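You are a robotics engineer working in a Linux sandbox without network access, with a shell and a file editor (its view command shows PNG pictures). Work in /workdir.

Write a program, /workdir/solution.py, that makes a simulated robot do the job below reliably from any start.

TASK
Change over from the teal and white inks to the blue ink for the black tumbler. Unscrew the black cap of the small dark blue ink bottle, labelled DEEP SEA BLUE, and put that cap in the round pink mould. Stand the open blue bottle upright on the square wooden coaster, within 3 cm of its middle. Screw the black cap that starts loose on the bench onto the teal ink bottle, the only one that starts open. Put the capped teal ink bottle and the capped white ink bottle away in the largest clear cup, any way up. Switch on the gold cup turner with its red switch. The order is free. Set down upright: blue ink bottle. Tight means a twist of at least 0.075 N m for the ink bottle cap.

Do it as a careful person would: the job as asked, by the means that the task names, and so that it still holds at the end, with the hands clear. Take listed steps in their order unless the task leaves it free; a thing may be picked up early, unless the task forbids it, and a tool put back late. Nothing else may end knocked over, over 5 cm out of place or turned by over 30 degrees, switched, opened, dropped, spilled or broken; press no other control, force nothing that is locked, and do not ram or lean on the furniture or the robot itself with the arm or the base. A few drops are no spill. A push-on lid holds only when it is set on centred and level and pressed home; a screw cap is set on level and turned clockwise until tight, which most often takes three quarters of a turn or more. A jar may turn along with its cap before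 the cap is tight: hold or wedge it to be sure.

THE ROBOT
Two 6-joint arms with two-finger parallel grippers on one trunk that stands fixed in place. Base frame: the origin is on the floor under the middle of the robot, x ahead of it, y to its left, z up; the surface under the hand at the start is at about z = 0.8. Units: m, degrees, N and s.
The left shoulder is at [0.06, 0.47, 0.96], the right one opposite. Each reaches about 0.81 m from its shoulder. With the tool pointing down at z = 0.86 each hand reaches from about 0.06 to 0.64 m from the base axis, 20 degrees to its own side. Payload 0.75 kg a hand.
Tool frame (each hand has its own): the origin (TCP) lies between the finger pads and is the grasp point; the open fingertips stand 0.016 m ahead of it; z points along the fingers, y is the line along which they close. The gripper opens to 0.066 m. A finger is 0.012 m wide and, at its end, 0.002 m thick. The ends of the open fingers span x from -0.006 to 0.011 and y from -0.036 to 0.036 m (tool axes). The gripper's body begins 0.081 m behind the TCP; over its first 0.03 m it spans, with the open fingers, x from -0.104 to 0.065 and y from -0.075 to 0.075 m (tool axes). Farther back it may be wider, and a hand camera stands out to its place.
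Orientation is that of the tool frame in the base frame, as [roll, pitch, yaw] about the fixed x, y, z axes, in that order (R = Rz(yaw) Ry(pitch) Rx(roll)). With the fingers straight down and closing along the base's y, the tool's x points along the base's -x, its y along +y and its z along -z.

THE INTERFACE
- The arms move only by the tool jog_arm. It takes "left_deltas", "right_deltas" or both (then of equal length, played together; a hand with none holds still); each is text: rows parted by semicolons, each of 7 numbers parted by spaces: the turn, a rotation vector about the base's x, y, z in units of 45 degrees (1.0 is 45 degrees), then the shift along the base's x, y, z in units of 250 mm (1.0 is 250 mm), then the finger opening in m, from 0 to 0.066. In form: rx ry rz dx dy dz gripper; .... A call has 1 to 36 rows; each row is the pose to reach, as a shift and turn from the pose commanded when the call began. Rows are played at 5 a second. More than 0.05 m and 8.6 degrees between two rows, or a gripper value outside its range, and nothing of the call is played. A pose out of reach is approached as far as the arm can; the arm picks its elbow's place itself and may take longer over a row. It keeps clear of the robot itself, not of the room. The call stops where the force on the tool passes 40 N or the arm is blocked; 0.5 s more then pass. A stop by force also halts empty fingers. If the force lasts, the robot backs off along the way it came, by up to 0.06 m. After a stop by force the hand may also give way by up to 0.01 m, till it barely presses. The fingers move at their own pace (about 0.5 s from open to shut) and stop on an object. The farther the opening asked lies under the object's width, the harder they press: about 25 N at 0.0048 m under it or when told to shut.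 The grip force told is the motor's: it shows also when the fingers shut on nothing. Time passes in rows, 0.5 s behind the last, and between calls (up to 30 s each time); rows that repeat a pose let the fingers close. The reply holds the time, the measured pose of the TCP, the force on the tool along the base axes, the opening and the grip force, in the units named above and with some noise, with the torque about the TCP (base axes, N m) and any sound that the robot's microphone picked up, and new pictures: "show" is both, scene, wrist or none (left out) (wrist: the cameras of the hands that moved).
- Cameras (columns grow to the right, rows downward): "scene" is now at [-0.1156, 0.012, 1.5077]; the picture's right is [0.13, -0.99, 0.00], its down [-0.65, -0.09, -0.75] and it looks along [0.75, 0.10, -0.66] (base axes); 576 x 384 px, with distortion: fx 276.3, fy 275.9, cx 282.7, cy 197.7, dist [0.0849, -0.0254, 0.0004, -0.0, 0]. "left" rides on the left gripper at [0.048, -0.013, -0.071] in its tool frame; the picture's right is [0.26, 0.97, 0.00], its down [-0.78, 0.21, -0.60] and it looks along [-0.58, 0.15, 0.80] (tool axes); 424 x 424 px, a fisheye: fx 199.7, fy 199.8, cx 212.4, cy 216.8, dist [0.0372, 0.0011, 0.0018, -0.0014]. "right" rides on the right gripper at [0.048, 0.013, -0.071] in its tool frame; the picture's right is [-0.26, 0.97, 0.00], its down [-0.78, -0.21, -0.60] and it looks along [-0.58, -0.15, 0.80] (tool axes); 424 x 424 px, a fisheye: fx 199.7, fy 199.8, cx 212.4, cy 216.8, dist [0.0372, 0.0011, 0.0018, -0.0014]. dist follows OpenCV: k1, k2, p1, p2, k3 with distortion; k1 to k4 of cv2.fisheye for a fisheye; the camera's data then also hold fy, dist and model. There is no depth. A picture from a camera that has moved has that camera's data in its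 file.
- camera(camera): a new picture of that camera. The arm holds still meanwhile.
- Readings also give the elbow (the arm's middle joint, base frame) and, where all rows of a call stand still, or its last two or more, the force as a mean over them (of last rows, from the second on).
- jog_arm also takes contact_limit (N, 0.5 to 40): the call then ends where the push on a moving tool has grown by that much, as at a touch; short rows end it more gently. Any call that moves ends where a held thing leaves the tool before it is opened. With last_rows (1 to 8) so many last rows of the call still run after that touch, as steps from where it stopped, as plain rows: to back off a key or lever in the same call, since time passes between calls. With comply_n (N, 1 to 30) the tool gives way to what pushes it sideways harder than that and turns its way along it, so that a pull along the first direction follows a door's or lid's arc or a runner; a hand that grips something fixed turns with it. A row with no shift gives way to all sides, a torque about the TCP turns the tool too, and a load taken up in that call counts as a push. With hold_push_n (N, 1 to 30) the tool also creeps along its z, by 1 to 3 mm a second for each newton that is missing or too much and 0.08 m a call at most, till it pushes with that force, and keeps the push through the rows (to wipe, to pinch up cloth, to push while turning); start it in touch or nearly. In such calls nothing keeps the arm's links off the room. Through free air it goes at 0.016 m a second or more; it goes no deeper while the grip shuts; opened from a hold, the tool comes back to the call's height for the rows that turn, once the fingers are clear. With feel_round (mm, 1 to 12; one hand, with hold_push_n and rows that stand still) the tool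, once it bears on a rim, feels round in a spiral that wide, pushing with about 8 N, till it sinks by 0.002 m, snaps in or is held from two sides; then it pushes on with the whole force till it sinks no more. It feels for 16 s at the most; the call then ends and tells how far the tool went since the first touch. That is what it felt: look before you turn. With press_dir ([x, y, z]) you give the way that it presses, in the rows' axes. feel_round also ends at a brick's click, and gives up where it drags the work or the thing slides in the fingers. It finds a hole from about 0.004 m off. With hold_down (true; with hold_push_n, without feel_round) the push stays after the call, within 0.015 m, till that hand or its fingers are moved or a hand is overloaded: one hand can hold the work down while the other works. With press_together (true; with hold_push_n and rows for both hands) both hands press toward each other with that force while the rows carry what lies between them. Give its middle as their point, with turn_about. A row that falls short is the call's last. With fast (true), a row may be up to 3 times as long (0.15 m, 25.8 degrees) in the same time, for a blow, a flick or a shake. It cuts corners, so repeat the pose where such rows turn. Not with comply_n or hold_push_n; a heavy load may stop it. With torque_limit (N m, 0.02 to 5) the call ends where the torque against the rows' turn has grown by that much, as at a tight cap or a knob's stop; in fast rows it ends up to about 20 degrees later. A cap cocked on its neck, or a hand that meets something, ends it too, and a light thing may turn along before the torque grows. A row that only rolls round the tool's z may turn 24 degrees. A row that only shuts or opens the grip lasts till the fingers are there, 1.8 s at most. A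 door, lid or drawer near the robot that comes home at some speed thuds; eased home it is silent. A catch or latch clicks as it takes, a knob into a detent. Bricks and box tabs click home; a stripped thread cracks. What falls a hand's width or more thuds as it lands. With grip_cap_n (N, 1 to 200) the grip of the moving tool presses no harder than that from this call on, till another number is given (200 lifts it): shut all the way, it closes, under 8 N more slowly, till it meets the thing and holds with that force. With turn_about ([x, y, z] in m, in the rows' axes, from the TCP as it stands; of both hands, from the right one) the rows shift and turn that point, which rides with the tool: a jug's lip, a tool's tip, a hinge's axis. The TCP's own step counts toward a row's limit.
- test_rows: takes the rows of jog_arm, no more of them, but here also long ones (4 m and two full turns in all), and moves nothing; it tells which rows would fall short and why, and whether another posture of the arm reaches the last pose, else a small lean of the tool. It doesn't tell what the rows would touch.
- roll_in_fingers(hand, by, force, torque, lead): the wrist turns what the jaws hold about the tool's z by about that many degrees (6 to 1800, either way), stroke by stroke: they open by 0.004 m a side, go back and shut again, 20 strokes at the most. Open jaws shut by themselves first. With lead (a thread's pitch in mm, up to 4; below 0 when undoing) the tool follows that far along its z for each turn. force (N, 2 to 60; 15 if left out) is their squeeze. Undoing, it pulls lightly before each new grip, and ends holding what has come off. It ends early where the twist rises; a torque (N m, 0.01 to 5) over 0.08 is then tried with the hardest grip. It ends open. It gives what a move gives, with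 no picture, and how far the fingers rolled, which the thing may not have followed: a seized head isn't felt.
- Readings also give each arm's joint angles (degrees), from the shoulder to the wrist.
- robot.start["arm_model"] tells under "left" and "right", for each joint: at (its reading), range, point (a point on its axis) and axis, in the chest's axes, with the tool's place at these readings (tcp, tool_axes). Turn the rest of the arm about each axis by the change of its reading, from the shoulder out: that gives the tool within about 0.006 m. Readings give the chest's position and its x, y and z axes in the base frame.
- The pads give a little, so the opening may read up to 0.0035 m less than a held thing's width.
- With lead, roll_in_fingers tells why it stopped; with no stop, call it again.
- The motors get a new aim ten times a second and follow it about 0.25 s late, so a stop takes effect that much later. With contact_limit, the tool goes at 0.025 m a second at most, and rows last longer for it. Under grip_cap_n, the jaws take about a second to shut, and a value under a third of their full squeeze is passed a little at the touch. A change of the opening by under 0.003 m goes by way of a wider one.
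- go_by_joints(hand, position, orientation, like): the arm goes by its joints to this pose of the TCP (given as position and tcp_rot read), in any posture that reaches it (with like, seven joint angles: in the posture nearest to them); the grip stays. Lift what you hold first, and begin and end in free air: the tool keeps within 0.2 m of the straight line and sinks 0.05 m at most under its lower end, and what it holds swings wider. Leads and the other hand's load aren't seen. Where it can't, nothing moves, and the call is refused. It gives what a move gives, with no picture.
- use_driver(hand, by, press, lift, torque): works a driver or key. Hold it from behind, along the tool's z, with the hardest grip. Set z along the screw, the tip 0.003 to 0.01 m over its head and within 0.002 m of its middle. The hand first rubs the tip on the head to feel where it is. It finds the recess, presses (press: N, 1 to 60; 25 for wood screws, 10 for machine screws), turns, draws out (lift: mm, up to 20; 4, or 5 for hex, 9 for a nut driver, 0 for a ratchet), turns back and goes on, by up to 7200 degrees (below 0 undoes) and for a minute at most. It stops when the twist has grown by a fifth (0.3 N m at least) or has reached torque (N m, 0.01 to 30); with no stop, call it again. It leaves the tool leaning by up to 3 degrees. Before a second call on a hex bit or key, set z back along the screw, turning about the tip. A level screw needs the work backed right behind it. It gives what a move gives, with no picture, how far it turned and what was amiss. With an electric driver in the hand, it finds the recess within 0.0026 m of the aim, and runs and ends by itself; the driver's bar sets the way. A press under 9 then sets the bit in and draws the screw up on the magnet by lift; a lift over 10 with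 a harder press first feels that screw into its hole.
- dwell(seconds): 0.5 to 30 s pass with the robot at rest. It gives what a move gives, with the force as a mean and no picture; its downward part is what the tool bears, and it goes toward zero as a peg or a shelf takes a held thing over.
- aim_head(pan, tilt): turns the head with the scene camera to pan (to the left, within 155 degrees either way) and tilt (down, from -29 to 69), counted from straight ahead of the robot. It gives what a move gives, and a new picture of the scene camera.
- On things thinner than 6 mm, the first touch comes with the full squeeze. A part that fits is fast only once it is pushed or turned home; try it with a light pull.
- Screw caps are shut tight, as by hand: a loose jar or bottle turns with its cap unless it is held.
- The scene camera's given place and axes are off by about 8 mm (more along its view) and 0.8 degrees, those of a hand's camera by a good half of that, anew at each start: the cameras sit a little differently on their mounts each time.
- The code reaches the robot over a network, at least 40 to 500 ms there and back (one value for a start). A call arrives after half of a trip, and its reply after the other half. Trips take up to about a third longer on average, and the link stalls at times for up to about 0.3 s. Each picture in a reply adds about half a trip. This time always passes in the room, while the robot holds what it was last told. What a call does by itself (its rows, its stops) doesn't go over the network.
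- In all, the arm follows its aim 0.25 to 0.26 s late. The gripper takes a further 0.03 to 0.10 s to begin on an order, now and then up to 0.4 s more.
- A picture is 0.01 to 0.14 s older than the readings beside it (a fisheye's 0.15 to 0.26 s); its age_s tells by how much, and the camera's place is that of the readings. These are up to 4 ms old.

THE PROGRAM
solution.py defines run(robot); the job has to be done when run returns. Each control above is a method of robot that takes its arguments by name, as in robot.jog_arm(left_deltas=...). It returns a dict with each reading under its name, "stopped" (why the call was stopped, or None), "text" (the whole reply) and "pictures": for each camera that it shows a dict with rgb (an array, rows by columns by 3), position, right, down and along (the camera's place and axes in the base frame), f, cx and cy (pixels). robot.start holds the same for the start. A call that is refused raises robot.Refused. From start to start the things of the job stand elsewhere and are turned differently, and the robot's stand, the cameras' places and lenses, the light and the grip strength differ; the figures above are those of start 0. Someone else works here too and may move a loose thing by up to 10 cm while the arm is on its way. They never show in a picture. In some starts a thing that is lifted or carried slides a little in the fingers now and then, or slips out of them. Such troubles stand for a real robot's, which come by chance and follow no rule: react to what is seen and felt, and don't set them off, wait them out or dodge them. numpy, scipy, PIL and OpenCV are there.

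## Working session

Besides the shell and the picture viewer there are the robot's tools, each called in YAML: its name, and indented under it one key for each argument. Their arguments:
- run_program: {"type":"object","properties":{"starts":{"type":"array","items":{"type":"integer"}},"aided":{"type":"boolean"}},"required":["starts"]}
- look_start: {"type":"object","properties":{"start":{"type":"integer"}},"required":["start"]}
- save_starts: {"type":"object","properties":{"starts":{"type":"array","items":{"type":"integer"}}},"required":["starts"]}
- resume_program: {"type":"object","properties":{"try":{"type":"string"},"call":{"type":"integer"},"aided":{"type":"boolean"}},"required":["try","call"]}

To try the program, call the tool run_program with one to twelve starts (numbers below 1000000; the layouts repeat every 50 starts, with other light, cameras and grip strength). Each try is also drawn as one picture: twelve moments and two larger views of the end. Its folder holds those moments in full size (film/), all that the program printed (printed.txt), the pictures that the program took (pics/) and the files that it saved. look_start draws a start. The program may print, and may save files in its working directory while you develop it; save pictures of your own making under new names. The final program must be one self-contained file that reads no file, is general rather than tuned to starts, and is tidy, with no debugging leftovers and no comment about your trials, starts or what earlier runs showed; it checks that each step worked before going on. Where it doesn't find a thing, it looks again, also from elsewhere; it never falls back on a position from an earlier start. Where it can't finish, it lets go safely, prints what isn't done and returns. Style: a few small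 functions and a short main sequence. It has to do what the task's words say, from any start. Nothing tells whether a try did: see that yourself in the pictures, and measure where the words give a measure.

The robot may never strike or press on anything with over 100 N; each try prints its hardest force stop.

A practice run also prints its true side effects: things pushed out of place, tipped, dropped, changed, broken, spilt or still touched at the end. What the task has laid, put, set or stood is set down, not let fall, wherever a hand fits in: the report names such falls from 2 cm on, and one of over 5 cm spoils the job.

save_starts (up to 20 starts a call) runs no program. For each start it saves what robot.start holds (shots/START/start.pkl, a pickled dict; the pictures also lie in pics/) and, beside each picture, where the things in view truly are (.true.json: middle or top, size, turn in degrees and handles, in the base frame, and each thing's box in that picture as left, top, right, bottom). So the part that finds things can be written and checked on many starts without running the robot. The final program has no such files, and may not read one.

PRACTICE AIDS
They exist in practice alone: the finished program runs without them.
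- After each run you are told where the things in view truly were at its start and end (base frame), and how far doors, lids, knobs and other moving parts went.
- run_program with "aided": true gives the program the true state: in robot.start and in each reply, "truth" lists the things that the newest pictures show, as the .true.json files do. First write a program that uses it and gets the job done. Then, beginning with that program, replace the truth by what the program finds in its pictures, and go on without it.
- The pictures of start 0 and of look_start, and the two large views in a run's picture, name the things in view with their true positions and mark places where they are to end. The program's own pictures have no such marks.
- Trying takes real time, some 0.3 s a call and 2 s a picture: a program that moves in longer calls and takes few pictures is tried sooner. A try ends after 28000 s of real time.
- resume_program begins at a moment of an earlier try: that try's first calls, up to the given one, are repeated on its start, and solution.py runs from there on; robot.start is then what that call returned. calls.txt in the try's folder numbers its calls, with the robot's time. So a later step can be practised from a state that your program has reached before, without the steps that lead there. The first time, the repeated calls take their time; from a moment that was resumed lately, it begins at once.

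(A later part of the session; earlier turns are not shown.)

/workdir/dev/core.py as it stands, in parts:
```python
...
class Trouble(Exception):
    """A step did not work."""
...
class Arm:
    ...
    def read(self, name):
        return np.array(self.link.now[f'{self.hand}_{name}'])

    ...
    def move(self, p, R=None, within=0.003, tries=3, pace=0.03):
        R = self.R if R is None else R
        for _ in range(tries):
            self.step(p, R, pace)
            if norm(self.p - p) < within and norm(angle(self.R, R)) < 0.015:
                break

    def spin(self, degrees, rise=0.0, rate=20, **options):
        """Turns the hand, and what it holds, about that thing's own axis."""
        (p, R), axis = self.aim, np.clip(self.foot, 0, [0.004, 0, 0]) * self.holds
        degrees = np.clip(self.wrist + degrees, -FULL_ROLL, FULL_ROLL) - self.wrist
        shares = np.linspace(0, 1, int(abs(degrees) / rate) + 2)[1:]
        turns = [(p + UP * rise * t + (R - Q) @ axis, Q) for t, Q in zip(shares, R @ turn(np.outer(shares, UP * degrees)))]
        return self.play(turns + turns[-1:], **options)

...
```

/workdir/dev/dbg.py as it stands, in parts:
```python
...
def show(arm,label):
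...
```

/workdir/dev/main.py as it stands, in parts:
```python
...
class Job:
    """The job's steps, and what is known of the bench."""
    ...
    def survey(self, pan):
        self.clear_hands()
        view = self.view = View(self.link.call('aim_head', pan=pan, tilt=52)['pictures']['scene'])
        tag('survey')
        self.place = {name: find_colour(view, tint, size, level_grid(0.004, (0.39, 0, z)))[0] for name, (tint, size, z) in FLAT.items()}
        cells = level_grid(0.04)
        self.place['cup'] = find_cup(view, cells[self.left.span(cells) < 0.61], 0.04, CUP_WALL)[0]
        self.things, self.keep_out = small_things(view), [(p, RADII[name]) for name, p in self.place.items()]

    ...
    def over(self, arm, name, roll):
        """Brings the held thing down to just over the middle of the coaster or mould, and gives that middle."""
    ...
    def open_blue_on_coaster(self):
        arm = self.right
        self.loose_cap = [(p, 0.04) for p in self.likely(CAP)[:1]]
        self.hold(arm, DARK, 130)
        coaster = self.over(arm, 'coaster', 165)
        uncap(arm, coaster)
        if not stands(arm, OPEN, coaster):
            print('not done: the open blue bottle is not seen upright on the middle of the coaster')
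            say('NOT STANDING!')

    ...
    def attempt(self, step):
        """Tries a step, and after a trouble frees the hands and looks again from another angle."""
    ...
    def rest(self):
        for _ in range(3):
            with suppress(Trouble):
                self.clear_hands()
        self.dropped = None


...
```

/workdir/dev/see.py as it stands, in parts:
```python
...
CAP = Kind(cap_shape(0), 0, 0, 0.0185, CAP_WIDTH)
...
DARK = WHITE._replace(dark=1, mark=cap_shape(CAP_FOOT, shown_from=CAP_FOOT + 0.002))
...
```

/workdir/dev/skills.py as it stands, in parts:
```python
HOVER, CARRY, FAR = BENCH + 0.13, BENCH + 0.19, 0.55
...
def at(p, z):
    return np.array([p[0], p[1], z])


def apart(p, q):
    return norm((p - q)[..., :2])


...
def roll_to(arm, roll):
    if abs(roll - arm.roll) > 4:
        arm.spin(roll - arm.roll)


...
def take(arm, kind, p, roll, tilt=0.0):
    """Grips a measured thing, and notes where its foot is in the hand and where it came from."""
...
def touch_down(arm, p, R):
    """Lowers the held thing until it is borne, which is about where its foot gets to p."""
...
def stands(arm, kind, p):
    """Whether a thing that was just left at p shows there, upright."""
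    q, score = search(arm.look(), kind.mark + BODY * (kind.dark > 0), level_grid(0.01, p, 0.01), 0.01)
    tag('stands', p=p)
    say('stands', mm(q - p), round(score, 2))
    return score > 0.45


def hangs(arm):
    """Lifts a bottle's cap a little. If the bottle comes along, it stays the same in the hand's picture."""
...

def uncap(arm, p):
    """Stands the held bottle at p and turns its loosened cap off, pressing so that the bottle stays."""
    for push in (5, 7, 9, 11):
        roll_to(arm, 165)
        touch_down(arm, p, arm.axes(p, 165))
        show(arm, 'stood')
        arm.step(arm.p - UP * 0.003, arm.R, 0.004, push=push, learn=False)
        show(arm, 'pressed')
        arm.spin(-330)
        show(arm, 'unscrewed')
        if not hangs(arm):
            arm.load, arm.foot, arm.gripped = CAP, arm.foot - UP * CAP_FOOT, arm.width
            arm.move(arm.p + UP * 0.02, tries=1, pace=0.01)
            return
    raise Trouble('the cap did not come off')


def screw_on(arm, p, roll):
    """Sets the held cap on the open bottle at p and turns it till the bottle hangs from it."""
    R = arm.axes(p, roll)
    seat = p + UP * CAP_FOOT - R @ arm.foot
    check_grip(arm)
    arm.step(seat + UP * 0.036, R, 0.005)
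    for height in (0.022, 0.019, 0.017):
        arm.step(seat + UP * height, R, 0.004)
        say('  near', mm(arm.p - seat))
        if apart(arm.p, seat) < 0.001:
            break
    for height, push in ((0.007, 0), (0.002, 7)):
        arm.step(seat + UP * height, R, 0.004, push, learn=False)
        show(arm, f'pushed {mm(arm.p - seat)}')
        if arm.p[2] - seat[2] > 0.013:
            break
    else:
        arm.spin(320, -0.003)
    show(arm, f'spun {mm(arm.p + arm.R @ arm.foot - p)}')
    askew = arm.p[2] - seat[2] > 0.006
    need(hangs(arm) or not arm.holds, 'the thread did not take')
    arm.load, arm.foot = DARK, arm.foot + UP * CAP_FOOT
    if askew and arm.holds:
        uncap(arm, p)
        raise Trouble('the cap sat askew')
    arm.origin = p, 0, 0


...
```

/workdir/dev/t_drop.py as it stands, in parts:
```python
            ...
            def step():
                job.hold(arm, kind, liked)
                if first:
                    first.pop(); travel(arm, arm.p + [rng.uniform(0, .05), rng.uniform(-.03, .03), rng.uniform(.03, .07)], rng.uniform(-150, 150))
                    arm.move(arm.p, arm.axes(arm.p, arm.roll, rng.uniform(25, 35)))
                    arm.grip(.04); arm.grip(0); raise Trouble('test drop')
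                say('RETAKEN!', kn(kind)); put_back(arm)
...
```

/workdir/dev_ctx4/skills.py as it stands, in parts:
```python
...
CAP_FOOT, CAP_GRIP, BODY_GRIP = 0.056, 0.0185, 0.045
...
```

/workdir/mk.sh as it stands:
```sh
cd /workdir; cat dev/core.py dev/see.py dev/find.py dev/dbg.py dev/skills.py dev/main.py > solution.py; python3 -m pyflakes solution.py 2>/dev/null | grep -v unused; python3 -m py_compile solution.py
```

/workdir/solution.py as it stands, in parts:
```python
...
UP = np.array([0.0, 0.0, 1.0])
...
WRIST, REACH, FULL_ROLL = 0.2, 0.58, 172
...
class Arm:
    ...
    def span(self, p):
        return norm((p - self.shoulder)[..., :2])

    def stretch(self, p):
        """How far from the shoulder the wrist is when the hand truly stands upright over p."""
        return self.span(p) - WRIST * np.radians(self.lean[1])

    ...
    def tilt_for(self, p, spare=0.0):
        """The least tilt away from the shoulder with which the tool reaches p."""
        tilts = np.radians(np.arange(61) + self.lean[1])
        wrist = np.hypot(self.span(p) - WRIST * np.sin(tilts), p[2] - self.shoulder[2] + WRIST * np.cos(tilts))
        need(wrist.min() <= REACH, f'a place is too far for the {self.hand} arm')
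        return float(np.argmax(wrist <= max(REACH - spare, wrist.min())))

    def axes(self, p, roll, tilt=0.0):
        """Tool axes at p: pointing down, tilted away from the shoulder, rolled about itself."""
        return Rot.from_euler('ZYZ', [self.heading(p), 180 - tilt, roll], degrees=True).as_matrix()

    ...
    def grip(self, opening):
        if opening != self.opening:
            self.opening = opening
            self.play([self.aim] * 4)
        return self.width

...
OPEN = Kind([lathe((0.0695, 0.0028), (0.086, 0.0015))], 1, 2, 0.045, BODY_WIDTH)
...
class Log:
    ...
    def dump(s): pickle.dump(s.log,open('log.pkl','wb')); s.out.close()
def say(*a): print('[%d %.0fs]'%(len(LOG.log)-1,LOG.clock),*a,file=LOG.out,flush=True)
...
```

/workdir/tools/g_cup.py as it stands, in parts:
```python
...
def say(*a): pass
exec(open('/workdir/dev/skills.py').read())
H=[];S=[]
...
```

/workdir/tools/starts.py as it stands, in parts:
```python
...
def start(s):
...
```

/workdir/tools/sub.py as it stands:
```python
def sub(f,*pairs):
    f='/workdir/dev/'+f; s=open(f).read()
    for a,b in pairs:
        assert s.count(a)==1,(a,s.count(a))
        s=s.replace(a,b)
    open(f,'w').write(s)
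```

```bash
cd /workdir/tools && python3 - <<'E'
from sub import sub
sub('skills.py',("touch_down(arm, p, arm.axes(p, 165))","touch_down(arm, p, arm.axes(p, 165, arm.tilt_for(p + UP * 0.09)))"))
sub('main.py',("cells[self.left.span(cells) < 0.61]","cells[self.left.span(cells) < (0.68 if pan else 0.61)]"),
("""        coaster = self.over(arm, 'coaster', 165)
        uncap(arm, coaster)
        if not stands(arm, OPEN, coaster):""","""        p = self.over(arm, 'coaster', 165)
        p = p + at(arm.shoulder - p, 0) / arm.span(p) * np.clip(arm.stretch(p) - FAR, 0, 0.012)
        uncap(arm, p)
        if not stands(arm, OPEN, p):"""))
E
cd /workdir; cat > dev/t_far.py <<'E'


def run(robot):
    global REACH, FAR
    robot = Log(robot); job = Job(robot)
    try:
        job.attempt(job.calibrate_hands)
        job.attempt(job.loosen_blue_cap)
        base = job.right.tilt_for
        extra = 7 if robot.start['left_position'][0] * 1e4 % 2 < 1 else 11
        say('extra!', extra)
        job.right.tilt_for = lambda p, spare=0.0: max(base(p, spare), extra) if apart(p, job.place['coaster']) < .04 and p[2] < .93 else base(p, spare)
        job.attempt(job.open_blue_on_coaster)
        job.attempt(job.put_blue_cap_in_mould)
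        job.rest()
    finally:
        robot.dump()
E
sh mk.sh; cat dev/t_far.py >> solution.py
```

```text
(no output)
```

run_program:
  starts: [7,12,13,16]
  aided: true

```text
start 7: the program ran to its end; ended at 160 s after 108 calls; force stops 0; side effects: none; picture: runs/033_start7/film.png
truly, at the start (base frame, m): blue ink bottle middle [0.35, -0.1, 0.843], turned -90.0 degrees; coaster mould middle [0.344, -0.287, 0.807], turned 3.0 degrees; wooden coaster middle [0.483, -0.137, 0.806], turned -118.0 degrees; teal ink bottle middle [0.473, 0.063, 0.843], turned 167.0 degrees; large mixing cup middle [0.455, 0.376, 0.845], turned -30.0 degrees; white ink bottle middle [0.35, 0.25, 0.843], turned -90.0 degrees; turner switch middle [0.7, 0.254, 0.941], turned to -12.0 degrees (shut -12.0, open 12.0); ink bottle cap middle [0.35, 0.25, 0.873], turned -90.0 degrees; ink bottle cap middle [0.37, 0.13, 0.817], turned -90.0 degrees
truly, at the end (base frame, m): blue ink bottle middle [0.475, -0.137, 0.855], turned -35.0 degrees; coaster mould middle [0.344, -0.287, 0.807], turned 3.0 degrees; wooden coaster middle [0.483, -0.137, 0.806], turned -117.0 degrees; teal ink bottle middle [0.473, 0.063, 0.843], turned 167.0 degrees; large mixing cup middle [0.455, 0.376, 0.845], turned -30.0 degrees; white ink bottle middle [0.35, 0.25, 0.843], turned -90.0 degrees; turner switch middle [0.7, 0.254, 0.941], turned to -12.0 degrees (shut -12.0, open 12.0); ink bottle cap middle [0.35, 0.25, 0.873], turned -90.0 degrees; ink bottle cap middle [0.336, -0.288, 0.821], turned -169.0 degrees; mixing cup middle [0.575, 0.455, 0.833], turned -108.0 degrees; mixing cup middle [0.565, 0.37, 0.833], turned -94.0 degrees; ink bottle cap middle [0.646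, -0.479, 0.873], turned -91.0 degrees; ink bottle cap middle [0.646, -0.429, 0.873], turned -69.0 degrees; sponge middle [0.57, 0.61, 0.816]; ink bottle cap middle [0.647, -0.373, 0.873], turned -89.0 degrees; yellow ink bottle middle [0.646, -0.479, 0.843], turned -91.0 degrees
truly, parts that move: turner switch turns from -12 (shut) to 12 (open) degrees: -12 at the start, -12 to -12 on the way, -12 at the end; drive socket turns from 0 (shut) to 360 (open) degrees: 0 at the start, 0 to 0 on the way, 0 at the end

start 12: the program ran to its end; ended at 152 s after 99 calls; force stops 0; side effects: none; picture: runs/033_start12/film.png
truly, at the start (base frame, m): blue ink bottle middle [0.35, -0.15, 0.843], turned -90.0 degrees; coaster mould middle [0.421, -0.404, 0.807], turned 128.0 degrees; wooden coaster middle [0.475, -0.199, 0.806], turned -11.0 degrees; teal ink bottle middle [0.45, -0.083, 0.843], turned -130.0 degrees; large mixing cup middle [0.438, 0.083, 0.845], turned -92.0 degrees; white ink bottle middle [0.35, 0.2, 0.843], turned -90.0 degrees; turner switch middle [0.7, 0.204, 0.941], turned to -12.0 degrees (shut -12.0, open 12.0); ink bottle cap middle [0.35, -0.15, 0.873], turned -90.0 degrees; ink bottle cap middle [0.35, 0.2, 0.873], turned -90.0 degrees; ink bottle cap middle [0.37, 0.08, 0.817], turned -90.0 degrees
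truly, at the end (base frame, m): blue ink bottle middle [0.474, -0.199, 0.855], turned -38.0 degrees; coaster mould middle [0.424, -0.398, 0.807], turned 127.0 degrees; wooden coaster middle [0.475, -0.199, 0.806], turned -10.0 degrees; teal ink bottle middle [0.45, -0.083, 0.843], turned -130.0 degrees; large mixing cup middle [0.438, 0.083, 0.845], turned -92.0 degrees; white ink bottle middle [0.35, 0.2, 0.843], turned -90.0 degrees; turner switch middle [0.7, 0.204, 0.941], turned to -12.0 degrees (shut -12.0, open 12.0); ink bottle cap middle [0.427, -0.4, 0.821], turned 170.0 degrees; ink bottle cap middle [0.35, 0.2, 0.873], turned -90.0 degrees; mixing cup middle [0.575, 0.405, 0.833], turned -108.0 degrees; sponge middle [0.57, 0.56, 0.816]; mixing cup middle [0.565, 0.32, 0.833], turned -94.0 degrees; ink bottle cap middle [0.645, -0.479, 0.873], turned -69.0 degrees; ink bottle cap middle [0.647, -0.423, 0.873], turned -89.0 degrees; ink bottle cap middle [0.646, -0.529, 0.873], turned -91.0 degrees; used cup middle [0.55, 0.675, 0.833], turned -110.0 degrees
truly, parts that move: turner switch turns from -12 (shut) to 12 (open) degrees: -12 at the start, -12 to -12 on the way, -12 at the end; drive socket turns from 0 (shut) to 360 (open) degrees: 0 at the start, 0 to 0 on the way, 0 at the end

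start 13: the program ran to its end; ended at 198 s after 104 calls; force stops 0; side effects: none; picture: runs/033_start13/film.png
truly, at the start (base frame, m): blue ink bottle middle [0.3, -0.1, 0.843], turned -90.0 degrees; coaster mould middle [0.288, -0.194, 0.807], turned 179.0 degrees; wooden coaster middle [0.412, -0.224, 0.806], turned -172.0 degrees; teal ink bottle middle [0.446, -0.03, 0.843], turned 111.0 degrees; large mixing cup middle [0.427, 0.187, 0.845], turned 176.0 degrees; white ink bottle middle [0.3, 0.25, 0.843], turned -90.0 degrees; turner switch middle [0.65, 0.254, 0.941], turned to -12.0 degrees (shut -12.0, open 12.0); ink bottle cap middle [0.3, 0.25, 0.873], turned -90.0 degrees; ink bottle cap middle [0.32, 0.13, 0.817], turned -90.0 degrees; ink bottle cap middle [0.596, -0.479, 0.873], turned -91.0 degrees; ink bottle cap middle [0.596, -0.429, 0.873], turned -69.0 degrees; ink bottle cap middle [0.597, -0.373, 0.873], turned -89.0 degrees; ink bottle cap middle [0.3, -0.1, 0.873], turned -90.0 degrees; yellow ink bottle middle [0.596, -0.479, 0.843], turned -91.0 degrees; orange ink bottle middle [0.596, -0.429, 0.843], turned -69.0 degrees
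truly, at the end (base frame, m): blue ink bottle middle [0.399, -0.23, 0.855], turned -49.0 degrees; coaster mould middle [0.287, -0.195, 0.807], turned 179.0 degrees; wooden coaster middle [0.412, -0.224, 0.806], turned -172.0 degrees; teal ink bottle middle [0.446, -0.03, 0.843], turned 111.0 degrees; large mixing cup middle [0.427, 0.187, 0.845], turned 176.0 degrees; white ink bottle middle [0.3, 0.25, 0.843], turned -90.0 degrees; turner switch middle [0.65, 0.254, 0.941], turned to -12.0 degrees (shut -12.0, open 12.0); ink bottle cap middle [0.3, 0.25, 0.873], turned -90.0 degrees; mixing cup middle [0.525, 0.455, 0.833], turned -108.0 degrees; mixing cup middle [0.515, 0.37, 0.833], turned -94.0 degrees; ink bottle cap middle [0.596, -0.479, 0.873], turned -91.0 degrees; ink bottle cap middle [0.596, -0.429, 0.873], turned -69.0 degrees; ink bottle cap middle [0.597, -0.373, 0.873], turned -89.0 degrees; sponge middle [0.52, 0.61, 0.816]; ink bottle cap middle [0.282, -0.198, 0.821], turned -156.0 degrees; yellow ink bottle middle [0.596, -0.479, 0.843], turned -91.0 degrees
truly, parts that move: turner switch turns from -12 (shut) to 12 (open) degrees: -12 at the start, -12 to -12 on the way, -12 at the end; drive socket turns from 0 (shut) to 360 (open) degrees: 0 at the start, 0 to 0 on the way, 0 at the end

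start 16: the program ran to its end; ended at 154 s after 103 calls; force stops 0; side effects: none; picture: runs/033_start16/film.png
truly, at the start (base frame, m): blue ink bottle middle [0.3, -0.05, 0.843], turned -90.0 degrees; coaster mould middle [0.269, -0.277, 0.807], turned -69.0 degrees; wooden coaster middle [0.414, -0.275, 0.806], turned -85.0 degrees; teal ink bottle middle [0.281, 0.123, 0.843], turned 171.0 degrees; large mixing cup middle [0.403, 0.406, 0.845], turned 6.0 degrees; white ink bottle middle [0.3, 0.3, 0.843], turned -90.0 degrees; turner switch middle [0.65, 0.304, 0.941], turned to -12.0 degrees (shut -12.0, open 12.0); ink bottle cap middle [0.3, 0.3, 0.873], turned -90.0 degrees; ink bottle cap middle [0.32, 0.18, 0.817], turned -90.0 degrees; ink bottle cap middle [0.596, -0.429, 0.873], turned -91.0 degrees; mixing cup middle [0.515, 0.42, 0.833], turned -94.0 degrees; ink bottle cap middle [0.596, -0.379, 0.873], turned -69.0 degrees; ink bottle cap middle [0.597, -0.323, 0.873], turned -89.0 degrees; drive socket middle [0.65, 0.253, 0.896], turned to 0.0 degrees (shut 0.0, open 360.0); yellow ink bottle middle [0.596, -0.429, 0.843], turned -91.0 degrees; ink bottle cap middle [0.3, -0.05, 0.873], turned -90.0 degrees
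truly, at the end (base frame, m): blue ink bottle middle [0.405, -0.277, 0.855], turned -55.0 degrees; coaster mould middle [0.269, -0.277, 0.807], turned -69.0 degrees; wooden coaster middle [0.414, -0.275, 0.806], turned -85.0 degrees; teal ink bottle middle [0.281, 0.123, 0.843], turned 171.0 degrees; large mixing cup middle [0.403, 0.406, 0.845], turned 6.0 degrees; white ink bottle middle [0.3, 0.3, 0.843], turned -90.0 degrees; turner switch middle [0.65, 0.304, 0.941], turned to -12.0 degrees (shut -12.0, open 12.0); ink bottle cap middle [0.3, 0.3, 0.873], turned -90.0 degrees; ink bottle cap middle [0.264, -0.278, 0.821], turned -167.0 degrees; mixing cup middle [0.515, 0.42, 0.833], turned -94.0 degrees; mixing cup middle [0.525, 0.505, 0.833], turned -108.0 degrees; ink bottle cap middle [0.596, -0.429, 0.873], turned -91.0 degrees; ink bottle cap middle [0.596, -0.379, 0.873], turned -69.0 degrees; ink bottle cap middle [0.597, -0.323, 0.873], turned -89.0 degrees; yellow ink bottle middle [0.596, -0.429, 0.843], turned -91.0 degrees; sponge middle [0.52, 0.66, 0.816]
truly, parts that move: turner switch turns from -12 (shut) to 12 (open) degrees: -12 at the start, -12 to -12 on the way, -12 at the end; drive socket turns from 0 (shut) to 360 (open) degrees: 0 at the start, 0 to 0 on the way, 0 at the end
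```

```bash
cd /workdir && for s in 7 12 13 16; do grep -E "extra|stood|unscrewed|lifted|stands|TROUBLE" runs/033_start$s/debug.txt | cut -c1-190 | head -5; done
```

```text
[58 82s] extra! 11
[73 107s] stood | tcp [ 0.468 -0.147  0.888] roll 165 w 0.0207 Fz 9.3 Mz 0.04 | blue  [0.472, -0.139, 0.855] tilt 4 yaw -47 cap [-2, -1, 32] tilt 5 rel 272 in coaster [0.483, -0.137, 0.806]
[77 114s] unscrewed | tcp [ 0.464 -0.146  0.887] roll -165 w 0.0203 Fz 18.4 Mz 0.07 | blue  [0.47, -0.139, 0.856] tilt 7 yaw -35 cap [-4, -3, 32] tilt 10 rel 235 in coaster [0.483, -0.137, 0
[82 118s] lifted | tcp [ 0.461 -0.149  0.93 ] roll -165 w 0.0202 Fz 0.7 Mz -0.02 | blue  [0.475, -0.137, 0.855] tilt 0 yaw -35 cap [-11, -8, 75] tilt 9 rel 235 in coaster [0.483, -0.137, 0.8
[84 121s] stands [-6.8 -3.   0. ] 1.0
[51 77s] extra! 7
[65 100s] stood | tcp [ 0.47  -0.199  0.885] roll 165 w 0.0203 Fz 8.3 Mz -0.01 | blue  [0.473, -0.201, 0.855] tilt 2 yaw -48 cap [-2, 0, 32] tilt 2 rel 272 in coaster [0.475, -0.199, 0.806]
[69 107s] unscrewed | tcp [ 0.468 -0.196  0.885] roll -164 w 0.0203 Fz 15.6 Mz -0.06 | blue  [0.473, -0.2, 0.855] tilt 3 yaw -38 cap [-2, -1, 33] tilt 5 rel 234 in coaster [0.475, -0.199, 0.
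[74 112s] lifted | tcp [ 0.47  -0.196  0.924] roll -164 w 0.0203 Fz -3.1 Mz 0.0 | blue  [0.474, -0.199, 0.855] tilt 0 yaw -38 cap [-2, -1, 71] tilt 5 rel 234 in coaster [0.475, -0.199, 0.806
[76 114s] stands [-1.6 -2.1  0. ] 0.74
[53 98s] extra! 7
[67 127s] stood | tcp [ 0.403 -0.23   0.888] roll 165 w 0.0207 Fz 7.7 Mz -0.04 | blue  [0.405, -0.227, 0.855] tilt 2 yaw -55 cap [-1, 0, 32] tilt 2 rel 270 in coaster [0.412, -0.224, 0.806]
[71 135s] unscrewed | tcp [ 0.399 -0.229  0.886] roll -164 w 0.0201 Fz 16.0 Mz -0.11 | blue  [0.403, -0.227, 0.855] tilt 3 yaw -47 cap [-2, -1, 33] tilt 3 rel 240 in coaster [0.412, -0.224, 
[76 142s] lifted | tcp [ 0.397 -0.232  0.926] roll -164 w 0.0201 Fz -2.2 Mz -0.02 | blue  [0.399, -0.23, 0.855] tilt 0 yaw -49 cap [0, 0, 73] tilt 2 rel 242 in coaster [0.412, -0.224, 0.806]
[78 145s] stands [-11.9  -8.9   0. ] 0.84
[52 76s] extra! 7
[66 100s] stood | tcp [ 0.406 -0.282  0.887] roll 165 w 0.0207 Fz 6.4 Mz -0.05 | blue  [0.407, -0.276, 0.855] tilt 2 yaw -64 cap [-1, 0, 32] tilt 2 rel 269 in coaster [0.414, -0.275, 0.806]
[70 106s] unscrewed | tcp [ 0.404 -0.281  0.886] roll -164 w 0.0203 Fz 10.7 Mz -0.1 | blue  [0.405, -0.276, 0.855] tilt 4 yaw -56 cap [-2, -1, 33] tilt 4 rel 239 in coaster [0.414, -0.275, 0
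[75 110s] lifted | tcp [ 0.402 -0.283  0.926] roll -164 w 0.02 Fz 1.2 Mz -0.03 | blue  [0.405, -0.277, 0.855] tilt 0 yaw -55 cap [-4, -2, 72] tilt 4 rel 240 in coaster [0.414, -0.275, 0.806]
[77 113s] stands [-9.8 -6.2  0. ] 0.75
```

```bash
cd /workdir/tools && python3 - <<'E'
from sub import sub
s=open('/workdir/dev/skills.py').read()
a=s.index('def uncap'); b=s.index('def screw_on')
s=s[:a]+'''def lift_off(arm):
    """Lifts an undone cap, and tells whether it is off the bottle. One that slips back on is gripped again."""
    foot = arm.p + arm.R @ arm.foot
    if hangs(arm):
        return False
    arm.load, arm.foot, arm.gripped = CAP, arm.foot - UP * CAP_FOOT, arm.width
    with suppress(Slipped):
        arm.move(arm.p + UP * 0.02, tries=1, pace=0.01)
    if not arm.holds and stands(arm, DARK._replace(dark=0), foot, 0.8):
        take(arm, DARK, foot, arm.roll)
    return arm.load is CAP


def uncap(arm, p):
    """Stands the held bottle at p and turns its loosened cap off, pressing so that the bottle stays."""
    for push in (5, 7, 9, 11):
        roll_to(arm, 165)
        touch_down(arm, p, arm.axes(p, 165, arm.tilt_for(p + UP * 0.09)))
        show(arm, 'stood')
        arm.step(arm.p - UP * 0.003, arm.R, 0.004, push=push, learn=False)
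        show(arm, 'pressed')
        arm.spin(-330)
        show(arm, 'unscrewed')
        if lift_off(arm):
            return
        arm.move(arm.p + UP * 0.01, tries=1)
    raise Trouble('the cap did not come off')


'''+s[b:]
open('/workdir/dev/skills.py','w').write(s)
E
grep -n "def stands" -A8 /workdir/dev/skills.py
```

```text
226:def stands(arm, kind, p):
227-    """Whether a thing that was just left at p shows there, upright."""
228-    q, score = search(arm.look(), kind.mark + BODY * (kind.dark > 0), level_grid(0.01, p, 0.01), 0.01)
229-    tag('stands', p=p)
230-    say('stands', mm(q - p), round(score, 2))
231-    return score > 0.45
232-
233-
234-def hangs(arm):
```

```bash
cd /workdir/tools && python3 - <<'E'
from sub import sub
s=open('/workdir/dev/skills.py').read()
a=s.index('def lift_off'); b=s.index('def uncap')
s=s[:a]+'''def comes_off(arm):
    """Lifts an undone cap off, unless its bottle comes along. A cap that slips back on is gripped again."""
    foot, notes = arm.p + arm.R @ arm.foot, (arm.origin, arm.bench)
    if hangs(arm) and arm.holds:
        return False
    arm.load, arm.foot, arm.gripped = CAP, arm.foot - UP * CAP_FOOT, arm.width
    with suppress(Slipped):
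        arm.move(at(arm.p, foot[2] + 0.13), tries=1, pace=0.01)
    if not arm.holds:
        with suppress(NotSeen):
            take(arm, DARK, foot, arm.roll)
            arm.origin, arm.bench = notes
            return comes_off(arm)
    return True


'''+s[b:]
s=s.replace("""        if lift_off(arm):
            return
        arm.move(arm.p + UP * 0.01, tries=1)
""","""        if comes_off(arm):
            return
""")
open('/workdir/dev/skills.py','w').write(s)
E
cd /workdir; cat > dev/t_back.py <<'E'


def run(robot):
    global hangs
    robot = Log(robot); job = Job(robot)
    real, first = hangs, [1]
    def slipping(arm):
        if not first: return real(arm)
        first.pop(); h = 0.012 + (robot.start['left_position'][0] * 1e4 % 4) * 0.011
        say('slip at!', h)
        arm.step(arm.p, arm.R, learn=False); arm.move(arm.p + UP * h, tries=1, pace=0.006)
        arm.grip(0.03); arm.move(arm.p + UP * 0.02, tries=1, pace=0.006); arm.grip(0); show(arm, 'slipped!')
        return False
    hangs = slipping
    try:
        job.attempt(job.calibrate_hands)
        job.attempt(job.loosen_blue_cap)
        job.attempt(job.open_blue_on_coaster)
        job.attempt(job.put_blue_cap_in_mould)
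        job.rest()
    finally:
        robot.dump()
E
sh mk.sh; cat dev/t_back.py >> solution.py
```

```text
(no output)
```

run_program:
  starts: [7,12,16]
  aided: true

```text
start 7: the program ran to its end; ended at 349 s after 219 calls; force stops 0; side effects: none; picture: runs/034_start7/film.png
truly, at the start (base frame, m): blue ink bottle middle [0.35, -0.1, 0.843], turned -90.0 degrees; coaster mould middle [0.344, -0.287, 0.807], turned 3.0 degrees; wooden coaster middle [0.483, -0.137, 0.806], turned -118.0 degrees; teal ink bottle middle [0.473, 0.063, 0.843], turned 167.0 degrees; large mixing cup middle [0.455, 0.376, 0.845], turned -30.0 degrees; white ink bottle middle [0.35, 0.25, 0.843], turned -90.0 degrees; turner switch middle [0.7, 0.254, 0.941], turned to -12.0 degrees (shut -12.0, open 12.0); ink bottle cap middle [0.35, 0.25, 0.873], turned -90.0 degrees; ink bottle cap middle [0.37, 0.13, 0.817], turned -90.0 degrees
truly, at the end (base frame, m): blue ink bottle middle [0.485, -0.137, 0.855], turned -35.0 degrees; coaster mould middle [0.345, -0.287, 0.807], turned 3.0 degrees; wooden coaster middle [0.483, -0.137, 0.806], turned -118.0 degrees; teal ink bottle middle [0.473, 0.063, 0.843], turned 167.0 degrees; large mixing cup middle [0.455, 0.376, 0.845], turned -30.0 degrees; white ink bottle middle [0.35, 0.25, 0.843], turned -90.0 degrees; ink bottle cap middle [0.35, 0.25, 0.873], turned -90.0 degrees; ink bottle cap middle [0.344, -0.284, 0.821], turned -177.0 degrees; mixing cup middle [0.575, 0.455, 0.833], turned -108.0 degrees; mixing cup middle [0.565, 0.37, 0.833], turned -94.0 degrees; ink bottle cap middle [0.646, -0.479, 0.873], turned -91.0 degrees; ink bottle cap middle [0.646, -0.429, 0.873], turned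 -69.0 degrees; sponge middle [0.57, 0.61, 0.816]; ink bottle cap middle [0.647, -0.373, 0.873], turned -89.0 degrees; yellow ink bottle middle [0.646, -0.479, 0.843], turned -91.0 degrees; orange ink bottle middle [0.646, -0.429, 0.843], turned -69.0 degrees
truly, parts that move: turner switch turns from -12 (shut) to 12 (open) degrees: -12 at the start, -12 to -12 on the way, -12 at the end; drive socket turns from 0 (shut) to 360 (open) degrees: 0 at the start, 0 to 0 on the way, 0 at the end
put_blue_cap_in_mould: it is no longer where it was seen

start 12: the program ran to its end; ended at 728 s after 442 calls; force stops 1, the hardest at 40 N; side effects: none; picture: runs/034_start12/film.png
truly, at the start (base frame, m): blue ink bottle middle [0.35, -0.15, 0.843], turned -90.0 degrees; coaster mould middle [0.421, -0.404, 0.807], turned 128.0 degrees; wooden coaster middle [0.475, -0.199, 0.806], turned -11.0 degrees; teal ink bottle middle [0.45, -0.083, 0.843], turned -130.0 degrees; large mixing cup middle [0.438, 0.083, 0.845], turned -92.0 degrees; white ink bottle middle [0.35, 0.2, 0.843], turned -90.0 degrees; turner switch middle [0.7, 0.204, 0.941], turned to -12.0 degrees (shut -12.0, open 12.0); ink bottle cap middle [0.35, -0.15, 0.873], turned -90.0 degrees; ink bottle cap middle [0.35, 0.2, 0.873], turned -90.0 degrees; ink bottle cap middle [0.37, 0.08, 0.817], turned -90.0 degrees
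truly, at the end (base frame, m): blue ink bottle middle [0.48, -0.198, 0.855], turned -42.0 degrees; coaster mould middle [0.421, -0.404, 0.807], turned 128.0 degrees; wooden coaster middle [0.475, -0.199, 0.806], turned -10.0 degrees; teal ink bottle middle [0.45, -0.083, 0.843], turned -130.0 degrees; large mixing cup middle [0.438, 0.083, 0.845], turned -92.0 degrees; white ink bottle middle [0.35, 0.2, 0.843], turned -90.0 degrees; turner switch middle [0.7, 0.204, 0.941], turned to -12.0 degrees (shut -12.0, open 12.0); ink bottle cap middle [0.35, 0.2, 0.873], turned -90.0 degrees; mixing cup middle [0.575, 0.405, 0.833], turned -108.0 degrees; ink bottle cap middle [0.308, -0.196, 0.809], turned 86.0 degrees; sponge middle [0.57, 0.56, 0.816]; mixing cup middle [0.565, 0.32, 0.833], turned -94.0 degrees; ink bottle cap middle [0.645, -0.479, 0.873], turned -69.0 degrees; ink bottle cap middle [0.647, -0.423, 0.873], turned -89.0 degrees; ink bottle cap middle [0.646, -0.529, 0.873], turned -91.0 degrees; used cup middle [0.55, 0.675, 0.833], turned -110.0 degrees
truly, parts that move: turner switch turns from -12 (shut) to 12 (open) degrees: -12 at the start, -12 to -12 on the way, -12 at the end; drive socket turns from 0 (shut) to 360 (open) degrees: 0 at the start, 0 to 0 on the way, 0 at the end
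put_blue_cap_in_mould: it was not found
put_blue_cap_in_mould: it slid in the fingers
put_blue_cap_in_mould: it was not found
put_blue_cap_in_mould: it was not found
put_blue_cap_in_mould: it slid in the fingers
put_blue_cap_in_mould: it is no longer where it was seen
put_blue_cap_in_mould: it was not found

start 16: the program ran to its end; ended at 511 s after 315 calls; force stops 0; side effects: none; picture: runs/034_start16/film.png
truly, at the start (base frame, m): blue ink bottle middle [0.3, -0.05, 0.843], turned -90.0 degrees; coaster mould middle [0.269, -0.277, 0.807], turned -69.0 degrees; wooden coaster middle [0.414, -0.275, 0.806], turned -85.0 degrees; teal ink bottle middle [0.281, 0.123, 0.843], turned 171.0 degrees; large mixing cup middle [0.403, 0.406, 0.845], turned 6.0 degrees; white ink bottle middle [0.3, 0.3, 0.843], turned -90.0 degrees; turner switch middle [0.65, 0.304, 0.941], turned to -12.0 degrees (shut -12.0, open 12.0); ink bottle cap middle [0.3, 0.3, 0.873], turned -90.0 degrees; ink bottle cap middle [0.32, 0.18, 0.817], turned -90.0 degrees; ink bottle cap middle [0.596, -0.429, 0.873], turned -91.0 degrees; mixing cup middle [0.515, 0.42, 0.833], turned -94.0 degrees; ink bottle cap middle [0.596, -0.379, 0.873], turned -69.0 degrees; ink bottle cap middle [0.597, -0.323, 0.873], turned -89.0 degrees; drive socket middle [0.65, 0.253, 0.896], turned to 0.0 degrees (shut 0.0, open 360.0); yellow ink bottle middle [0.596, -0.429, 0.843], turned -91.0 degrees; ink bottle cap middle [0.3, -0.05, 0.873], turned -90.0 degrees
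truly, at the end (base frame, m): blue ink bottle middle [0.418, -0.273, 0.855], turned -43.0 degrees; coaster mould middle [0.27, -0.276, 0.807], turned -69.0 degrees; wooden coaster middle [0.414, -0.275, 0.806], turned -85.0 degrees; teal ink bottle middle [0.237, 0.06, 0.814], turned 151.0 degrees; large mixing cup middle [0.403, 0.406, 0.845], turned 6.0 degrees; white ink bottle middle [0.3, 0.3, 0.843], turned -90.0 degrees; turner switch middle [0.65, 0.304, 0.941], turned to -12.0 degrees (shut -12.0, open 12.0); ink bottle cap middle [0.3, 0.3, 0.873], turned -90.0 degrees; ink bottle cap middle [0.412, -0.269, 0.898], turned -170.0 degrees; ink bottle cap middle [0.272, -0.274, 0.821], turned -133.0 degrees; mixing cup middle [0.515, 0.42, 0.833], turned -94.0 degrees; mixing cup middle [0.525, 0.505, 0.833], turned -108.0 degrees; ink bottle cap middle [0.596, -0.429, 0.873], turned -91.0 degrees; ink bottle cap middle [0.596, -0.379, 0.873], turned -69.0 degrees; ink bottle cap middle [0.597, -0.323, 0.873], turned -89.0 degrees; yellow ink bottle middle [0.596, -0.429, 0.843], turned -91.0 degrees
truly, parts that move: turner switch turns from -12 (shut) to 12 (open) degrees: -12 at the start, -12 to -12 on the way, -12 at the end; drive socket turns from 0 (shut) to 360 (open) degrees: 0 at the start, 0 to 0 on the way, 0 at the end
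not done: the open blue bottle is not seen upright on the middle of the coaster
put_blue_cap_in_mould: it was not found
put_blue_cap_in_mould: it was not found
put_blue_cap_in_mould: it was not found
```

```bash
cd /workdir && for s in 7 12 16; do echo "## $s"; sed -n '/slip at/,$p' runs/034_start$s/debug.txt | grep -vE "search|  touch|then .*\|$" | cut -c1-200 | head -$([ $s = 12 ] && echo 12 || echo 22); done; sed -n '/slip at/,$p' runs/034_start12/debug.txt | grep -E "lying|slanted|taken|STOP|spot|TROUBLE" | cut -c1-200 | head -30
```

```text
## 7
[72 106s] slip at! 0.045
[75 113s] SOUND heard thud
[78 116s] slipped! | tcp [ 0.482 -0.139  0.96 ] roll -165 w 0.0 Fz -1.8 Mz -0.01 | blue  [0.485, -0.137, 0.855] tilt 0 yaw -35 in coaster [0.483, -0.137, 0.806]
[82 122s]   track drift [-2.  -0.7  0.2] off [  1.5   0.4 112. ] 0.15
[83 122s] stands [ 2.2 -2.6  0. ] 0.79
[83 122s] ===== put_blue_cap_in_mould
[98 148s] locate [ 0.4034 -0.0661  0.7982] seen lean [1.9 9.5 0. ] score 0.65 mark 0.88 body 0.19 cap ('true', [-7.4, 8.1])
[101 153s]   track drift [-0.1  0.4 -1.4] off [ 0.6 -1.2 53.1] 0.34
[101 153s] TROUBLE it is no longer where it was seen
[103 153s] then | tcp [ 0.406 -0.065  0.853] roll 0 w 0.0371 Fz 0.7 Mz 0.01 | cap [0.396, -0.058, 0.809] tilt 105
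[104 153s] ===== put_blue_cap_in_mould
[108 162s] strays [[0.387, -0.037, 0.8], [0.399, 0.298, 0.8], [0.33, -0.295, 0.8]]
[113 172s] lying [ 0.5755 -0.1892  0.8013] 308 roll -100 0.62 0.41
[116 179s] lying [ 0.3791 -0.0617  0.8012] 10 roll -138 0.61 0.5
[119 186s] lying [ 0.5674 -0.3043  0.8014] 298 roll -100 0.61 0.43
[122 193s] lying [0.4485 0.0586 0.8015] 52 roll -170 0.37 0.28
[125 200s] lying [ 0.3798 -0.0649  0.8   ] 21 roll -149 0.95 0.77
[129 208s] lying [ 0.3854 -0.0617  0.8004] 19 roll -147 0.95 0.72
[131 211s] lying [ 0.3835 -0.0625  0.8005] 19 roll -147 0.92 0.72
[133 213s]   track drift [ 1.2 -0.6 -1.1] off [  0.3   1.3 100.9] 0.72
[135 216s]   track drift [ 1.4  1.1 -1.2] off [-0.6 -0.8 76.8] 0.68
[138 220s]   track drift [-0.1 -2.2 -2.5] off [ 0.   2.2 56.7] 0.66
## 12
[68 105s] slip at! 0.034000000000005
[71 111s] SOUND heard thud
[74 115s] slipped! | tcp [ 0.481 -0.194  0.942] roll -165 w 0.0 Fz -1.0 Mz -0.01 | blue  [0.48, -0.198, 0.855] tilt 0 yaw -42 in coaster [0.475, -0.199, 0.806]
[78 121s]   track drift [ 0.4 -0.  -0. ] off [ -0.  -0. 111.] 0.15
[79 121s] stands [ 3.8 -0.9  0. ] 0.83
[79 121s] ===== put_blue_cap_in_mould
[88 140s] seek failed cap [0.407  0.2185 0.8   ]
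[99 161s] locate [ 0.4803 -0.0599  0.7957] seen lean [-9.  10.5  0.3] score 0.46 mark 0.76 body 0.48 cap None
[99 161s] seek failed cap [ 0.469  -0.0868  0.8   ]
[99 161s] TROUBLE it was not found
[101 161s] then | tcp [ 0.469 -0.088  0.928] roll -1 w 0.066 Fz -5.5 Mz 0.02 | teal  [0.45, -0.083, 0.843] tilt 0 yaw -130
[102 161s] ===== put_blue_cap_in_mould
## 16
[76 113s] slip at! 0.034
[82 122s] slipped! | tcp [ 0.419 -0.275  0.956] roll -164 w 0.0001 Fz 0.3 Mz -0.01 | blue  [0.418, -0.273, 0.855] tilt 0 yaw -43 cap [-6, 4, 43] tilt 32 rel 233 in coaster [0.414, -0.275, 0.806]
[86 128s]   track drift [-8.9  1.   2.2] off [  8.9  -0.7 111.4] 0.3
[87 128s] stands [-5.6 -3.4  0. ] 0.43
[87 128s] NOT STANDING!
[87 128s] ===== put_blue_cap_in_mould
[98 149s] locate [0.2694 0.1187 0.8004] seen lean [ 3.3 -5.  -0. ] score 0.41 mark 0.54 body 0.45 cap None
[98 149s] seek failed cap [0.2734 0.1343 0.8   ]
[107 161s] locate [0.3013 0.3032 0.8536] seen lean [ 0.3  1.8 -0. ] score 0.93 mark 1.0 body 0.26 cap ('true', [-1.3, -3.2])
[107 161s] seek failed cap [0.3255 0.3363 0.8   ]
[107 161s] TROUBLE it was not found
[108 161s] then | tcp [0.29  0.306 0.93 ] roll -0 w 0.0658 Fz 0.3 Mz 0.05 | white [0.3, 0.3, 0.843] tilt 0 yaw -90 cap [0, 0, 30] tilt 0 rel 0
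[110 161s] ===== put_blue_cap_in_mould
[114 168s] strays [[0.321, 0.332, 0.8], [0.469, -0.287, 0.8]]
[119 178s] lying [ 0.4473 -0.2502  0.7968] 332 roll -122 0.64 0.44
[122 183s] lying [ 0.563  -0.352   0.7974] 14 roll 170 0.64 0.46
[125 190s] lying [ 0.3298 -0.1886  0.797 ] 115 roll 111 0.58 0.4
[128 196s] lying [ 0.5022 -0.4572  0.7974] 1 roll -170 0.67 0.45
[131 203s] lying [ 0.5519 -0.1909  0.797 ] 22 roll -170 0.6 0.44
[134 210s] lying [ 0.426  -0.0849  0.7973] 118 roll 109 0.63 0.44
[137 217s] lying [ 0.4098 -0.4501  0.7972] 9 roll 170 0.61 0.47
[148 238s] locate [0.2658 0.1132 0.7955] seen lean [ 5.5 -6.9 -0. ] score 0.39 mark 0.58 body 0.43 cap None
[99 161s] TROUBLE it was not found
[110 178s] lying [ 0.5864 -0.1349  0.7969] 281 roll -69 0.74 0.79
[114 186s] lying [ 0.5855 -0.1371  0.7958] 288 roll -75 0.96 0.75
[117 190s] lying [ 0.5851 -0.1368  0.7954] 288 roll -75 0.96 0.81
[134 209s] taken | tcp [ 0.581 -0.132  0.823] roll -75 w 0.02 Fz 0.0 Mz 0.0 | cap [0.587, -0.147, 0.81] tilt 105
[134 209s] spot [ 0.37   -0.16    0.7971]
[149 240s] slanted [-0.2 -0.2 -1.8] [ 60.  24. 119. -71.  37. 120.] | tcp [ 0.369 -0.159  0.818] roll 45 w 0.0167 Fz 3.7 Mz 0.08 | cap [0.351, -0.172, 0.816] tilt 95
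[149 240s] TROUBLE it slid in the fingers
[186 306s] TROUBLE it was not found
[197 322s] lying [ 0.57   -0.2516  0.7972] 302 roll -99 0.63 0.4
[200 328s] lying [ 0.4803 -0.0044  0.7972] 41 roll -170 0.58 0.46
[203 335s] lying [ 0.3443 -0.1711  0.7941] 192 roll 35 0.99 0.92
[207 342s] lying [ 0.3432 -0.1699  0.7954] 188 roll 39 0.88 0.76
[210 345s] lying [ 0.3435 -0.17    0.7952] 187 roll 39 0.89 0.71
[225 362s] taken | tcp [ 0.344 -0.169  0.815] roll 39 w 0.0198 Fz 5.5 Mz 0.04 | cap [0.332, -0.176, 0.81] tilt 105
[225 362s] spot [ 0.35  -0.08   0.795]
[240 391s] slanted [ 1.4 -0.1 -4.6] [ 68.  32. 104. -60.  45. 113.] | tcp [ 0.347 -0.082  0.819] roll 54 w 0.0188 Fz 8.1 Mz 0.17 | cap [0.336, -0.093, 0.81] tilt 103
[272 450s] TROUBLE it was not found
[283 468s] lying [ 0.3223 -0.0906  0.7932] 187 roll 48 0.95 0.97
[287 475s] lying [ 0.3196 -0.0899  0.794 ] 184 roll 51 0.93 0.75
[289 477s] lying [ 0.3196 -0.0899  0.794 ] 184 roll 51 0.95 0.76
[306 496s] taken | tcp [ 0.322 -0.09   0.815] roll 51 w 0.0196 Fz 7.8 Mz 0.02 | cap [0.309, -0.097, 0.81] tilt 105
[306 496s] spot [ 0.35   -0.2     0.7948]
[320 524s] STOP jog_arm stopped in row 1 (right hand): the force on the tool passed its limit at 40 N (the readings are from after the stop); the commanded pose is now the measured one
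[321 524s] slanted [ 1.9 -2.1 -3.5] [ 60.  19. 129. -79.  35. 129.] | tcp [ 0.347 -0.198  0.817] roll 43 w 0.0248 Fz -0.3 Mz 0.22 | cap [0.338, -0.209, 0.809] tilt 105
[321 524s] TROUBLE it slid in the fingers
[348 573s] TROUBLE it is no longer where it was seen
[360 592s] lying [ 0.3273 -0.0036  0.7948] 137 roll 103 0.6 0.46
[364 600s] lying [0.4388 0.003  0.7949] 45 roll -170 0.6 0.42
[367 607s] lying [ 0.3209 -0.1999  0.7932] 178 roll 48 1.0 0.99
```

```bash
cd /workdir && ls runs | wc -l; for d in runs/0{1,2}*_* runs/032_*; do [ -f $d/debug.txt ] && grep -B3 -A3 -E "left the tool|slid in" $d/debug.txt | grep -E "taken|left the tool|slid in|then" | head -3 | sed "s|^|$(basename $d) |" | cut -c1-210; done; sed -n '/slip at/,$p' runs/034_start16/debug.txt | grep -E "teal|taken|TROUBLE|locate" | cut -c1-170 | tail -14
```

```text
126
015_start26 [80 103s] STOP jog_arm stopped in row 3 (left hand): the held thing left the tool; the commanded pose is now the measured one
015_start76 [82 130s] STOP jog_arm stopped in row 3 (left hand): the held thing left the tool; the commanded pose is now the measured one
025_start21 [73 100s] taken | tcp [ 0.301 -0.2    0.874] roll 102 w 0.0202 Fz 2.7 Mz 0.04 | blue  [0.3, -0.2, 0.843] tilt 0 yaw -90 cap [0, 0, 30] tilt 0 rel 0
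025_start21 [74 102s] STOP jog_arm stopped in row 9 (right hand): the held thing left the tool; the commanded pose is now the measured one
025_start21 [75 102s] then | tcp [0.302 0.47  1.115] roll 0 w 0.0341 Fz -1.9 Mz -0.03 |
027_start26 [24 27s] taken | tcp [0.3   0.24  0.873] roll 82 w 0.0202 Fz 0.6 Mz 0.0 | white [0.3, 0.25, 0.843] tilt 1 yaw -90 cap [1, 0, 30] tilt 1 rel 0
027_start26 [25 29s] STOP jog_arm stopped in row 8 (left hand): the held thing left the tool; the commanded pose is now the measured one
027_start26 [25 29s] TROUBLE stopped in row 8 (left hand): the held thing left the tool; the commanded pose is now the measured one
028_start27 [67 95s] taken | tcp [ 0.298 -0.204  0.873] roll 129 w 0.0204 Fz 0.2 Mz 0.02 | blue  [0.3, -0.2, 0.843] tilt 0 yaw -90 cap [0, 0, 30] tilt 0 rel 0
028_start27 [71 104s] TROUBLE it slid in the fingers
028_start27 [72 104s] then | tcp [0.302 0.47  1.115] roll -0 w 0.0337 Fz 0.6 Mz -0.04 |
028_start29 [131 204s] TROUBLE it slid in the fingers
028_start29 [132 204s] then | tcp [0.301 0.47  1.116] roll -0 w 0.066 Fz 0.7 Mz 0.02 |
028_start29 [133 204s] then | tcp [ 0.371 -0.328  0.974] roll -160 w 0.0173 Fz 0.7 Mz 0.11 | blue  [0.415, -0.319, 0.855] tilt 0 yaw 132 cap [-27, -10, 125] tilt 5 rel 31 in coaster [0.412, -0.31, 0.806]
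029_start54 [22 25s] taken | tcp [0.298 0.249 0.876] roll 90 w 0.0209 Fz 3.7 Mz 0.03 | white [0.301, 0.25, 0.843] tilt 1 yaw -90 cap [0, -1, 30] tilt 1 rel 0
029_start54 [23 27s] STOP jog_arm stopped in row 8 (left hand): the held thing left the tool; the commanded pose is now the measured one
029_start54 [23 27s] TROUBLE stopped in row 8 (left hand): the held thing left the tool; the commanded pose is now the measured one
[98 149s] locate [0.2694 0.1187 0.8004] seen lean [ 3.3 -5.  -0. ] score 0.41 mark 0.54 body 0.45 cap None
[107 161s] locate [0.3013 0.3032 0.8536] seen lean [ 0.3  1.8 -0. ] score 0.93 mark 1.0 body 0.26 cap ('true', [-1.3, -3.2])
[107 161s] TROUBLE it was not found
[148 238s] locate [0.2658 0.1132 0.7955] seen lean [ 5.5 -6.9 -0. ] score 0.39 mark 0.58 body 0.43 cap None
[157 250s] locate [0.3013 0.3025 0.8535] seen lean [ 0.5  2.  -0. ] score 0.9 mark 0.98 body 0.27 cap ('true', [-1.3, -2.5])
[157 250s] TROUBLE it was not found
[203 332s] locate [0.3017 0.3028 0.8535] seen lean [ 0.4  1.9 -0. ] score 0.94 mark 1.0 body 0.25 cap ('true', [-1.7, -2.8])
[203 332s] TROUBLE it was not found
[246 407s] locate [0.3215 0.183  0.7967] seen lean [1.1 1.2 0. ] score 1.0 mark 1.0 body 0.27 cap ('true', [-1.5, -3.0])
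[257 419s] taken | tcp [0.323 0.182 0.818] roll 0 w 0.0204 Fz 1.3 Mz 0.02 | cap [0.321, 0.18, 0.817] tilt 0
[281 461s] locate [0.2734 0.0008 0.7905] seen lean [-4.5 -2.3  0. ] score 1.0 mark 1.0 body 0.23 cap ('true', [-5.4, 4.2])
[292 474s] taken | tcp [ 0.276 -0.     0.814] roll -0 w 0.0208 Fz 0.4 Mz -0.04 | cap [0.269, 0.005, 0.818] tilt 0
```

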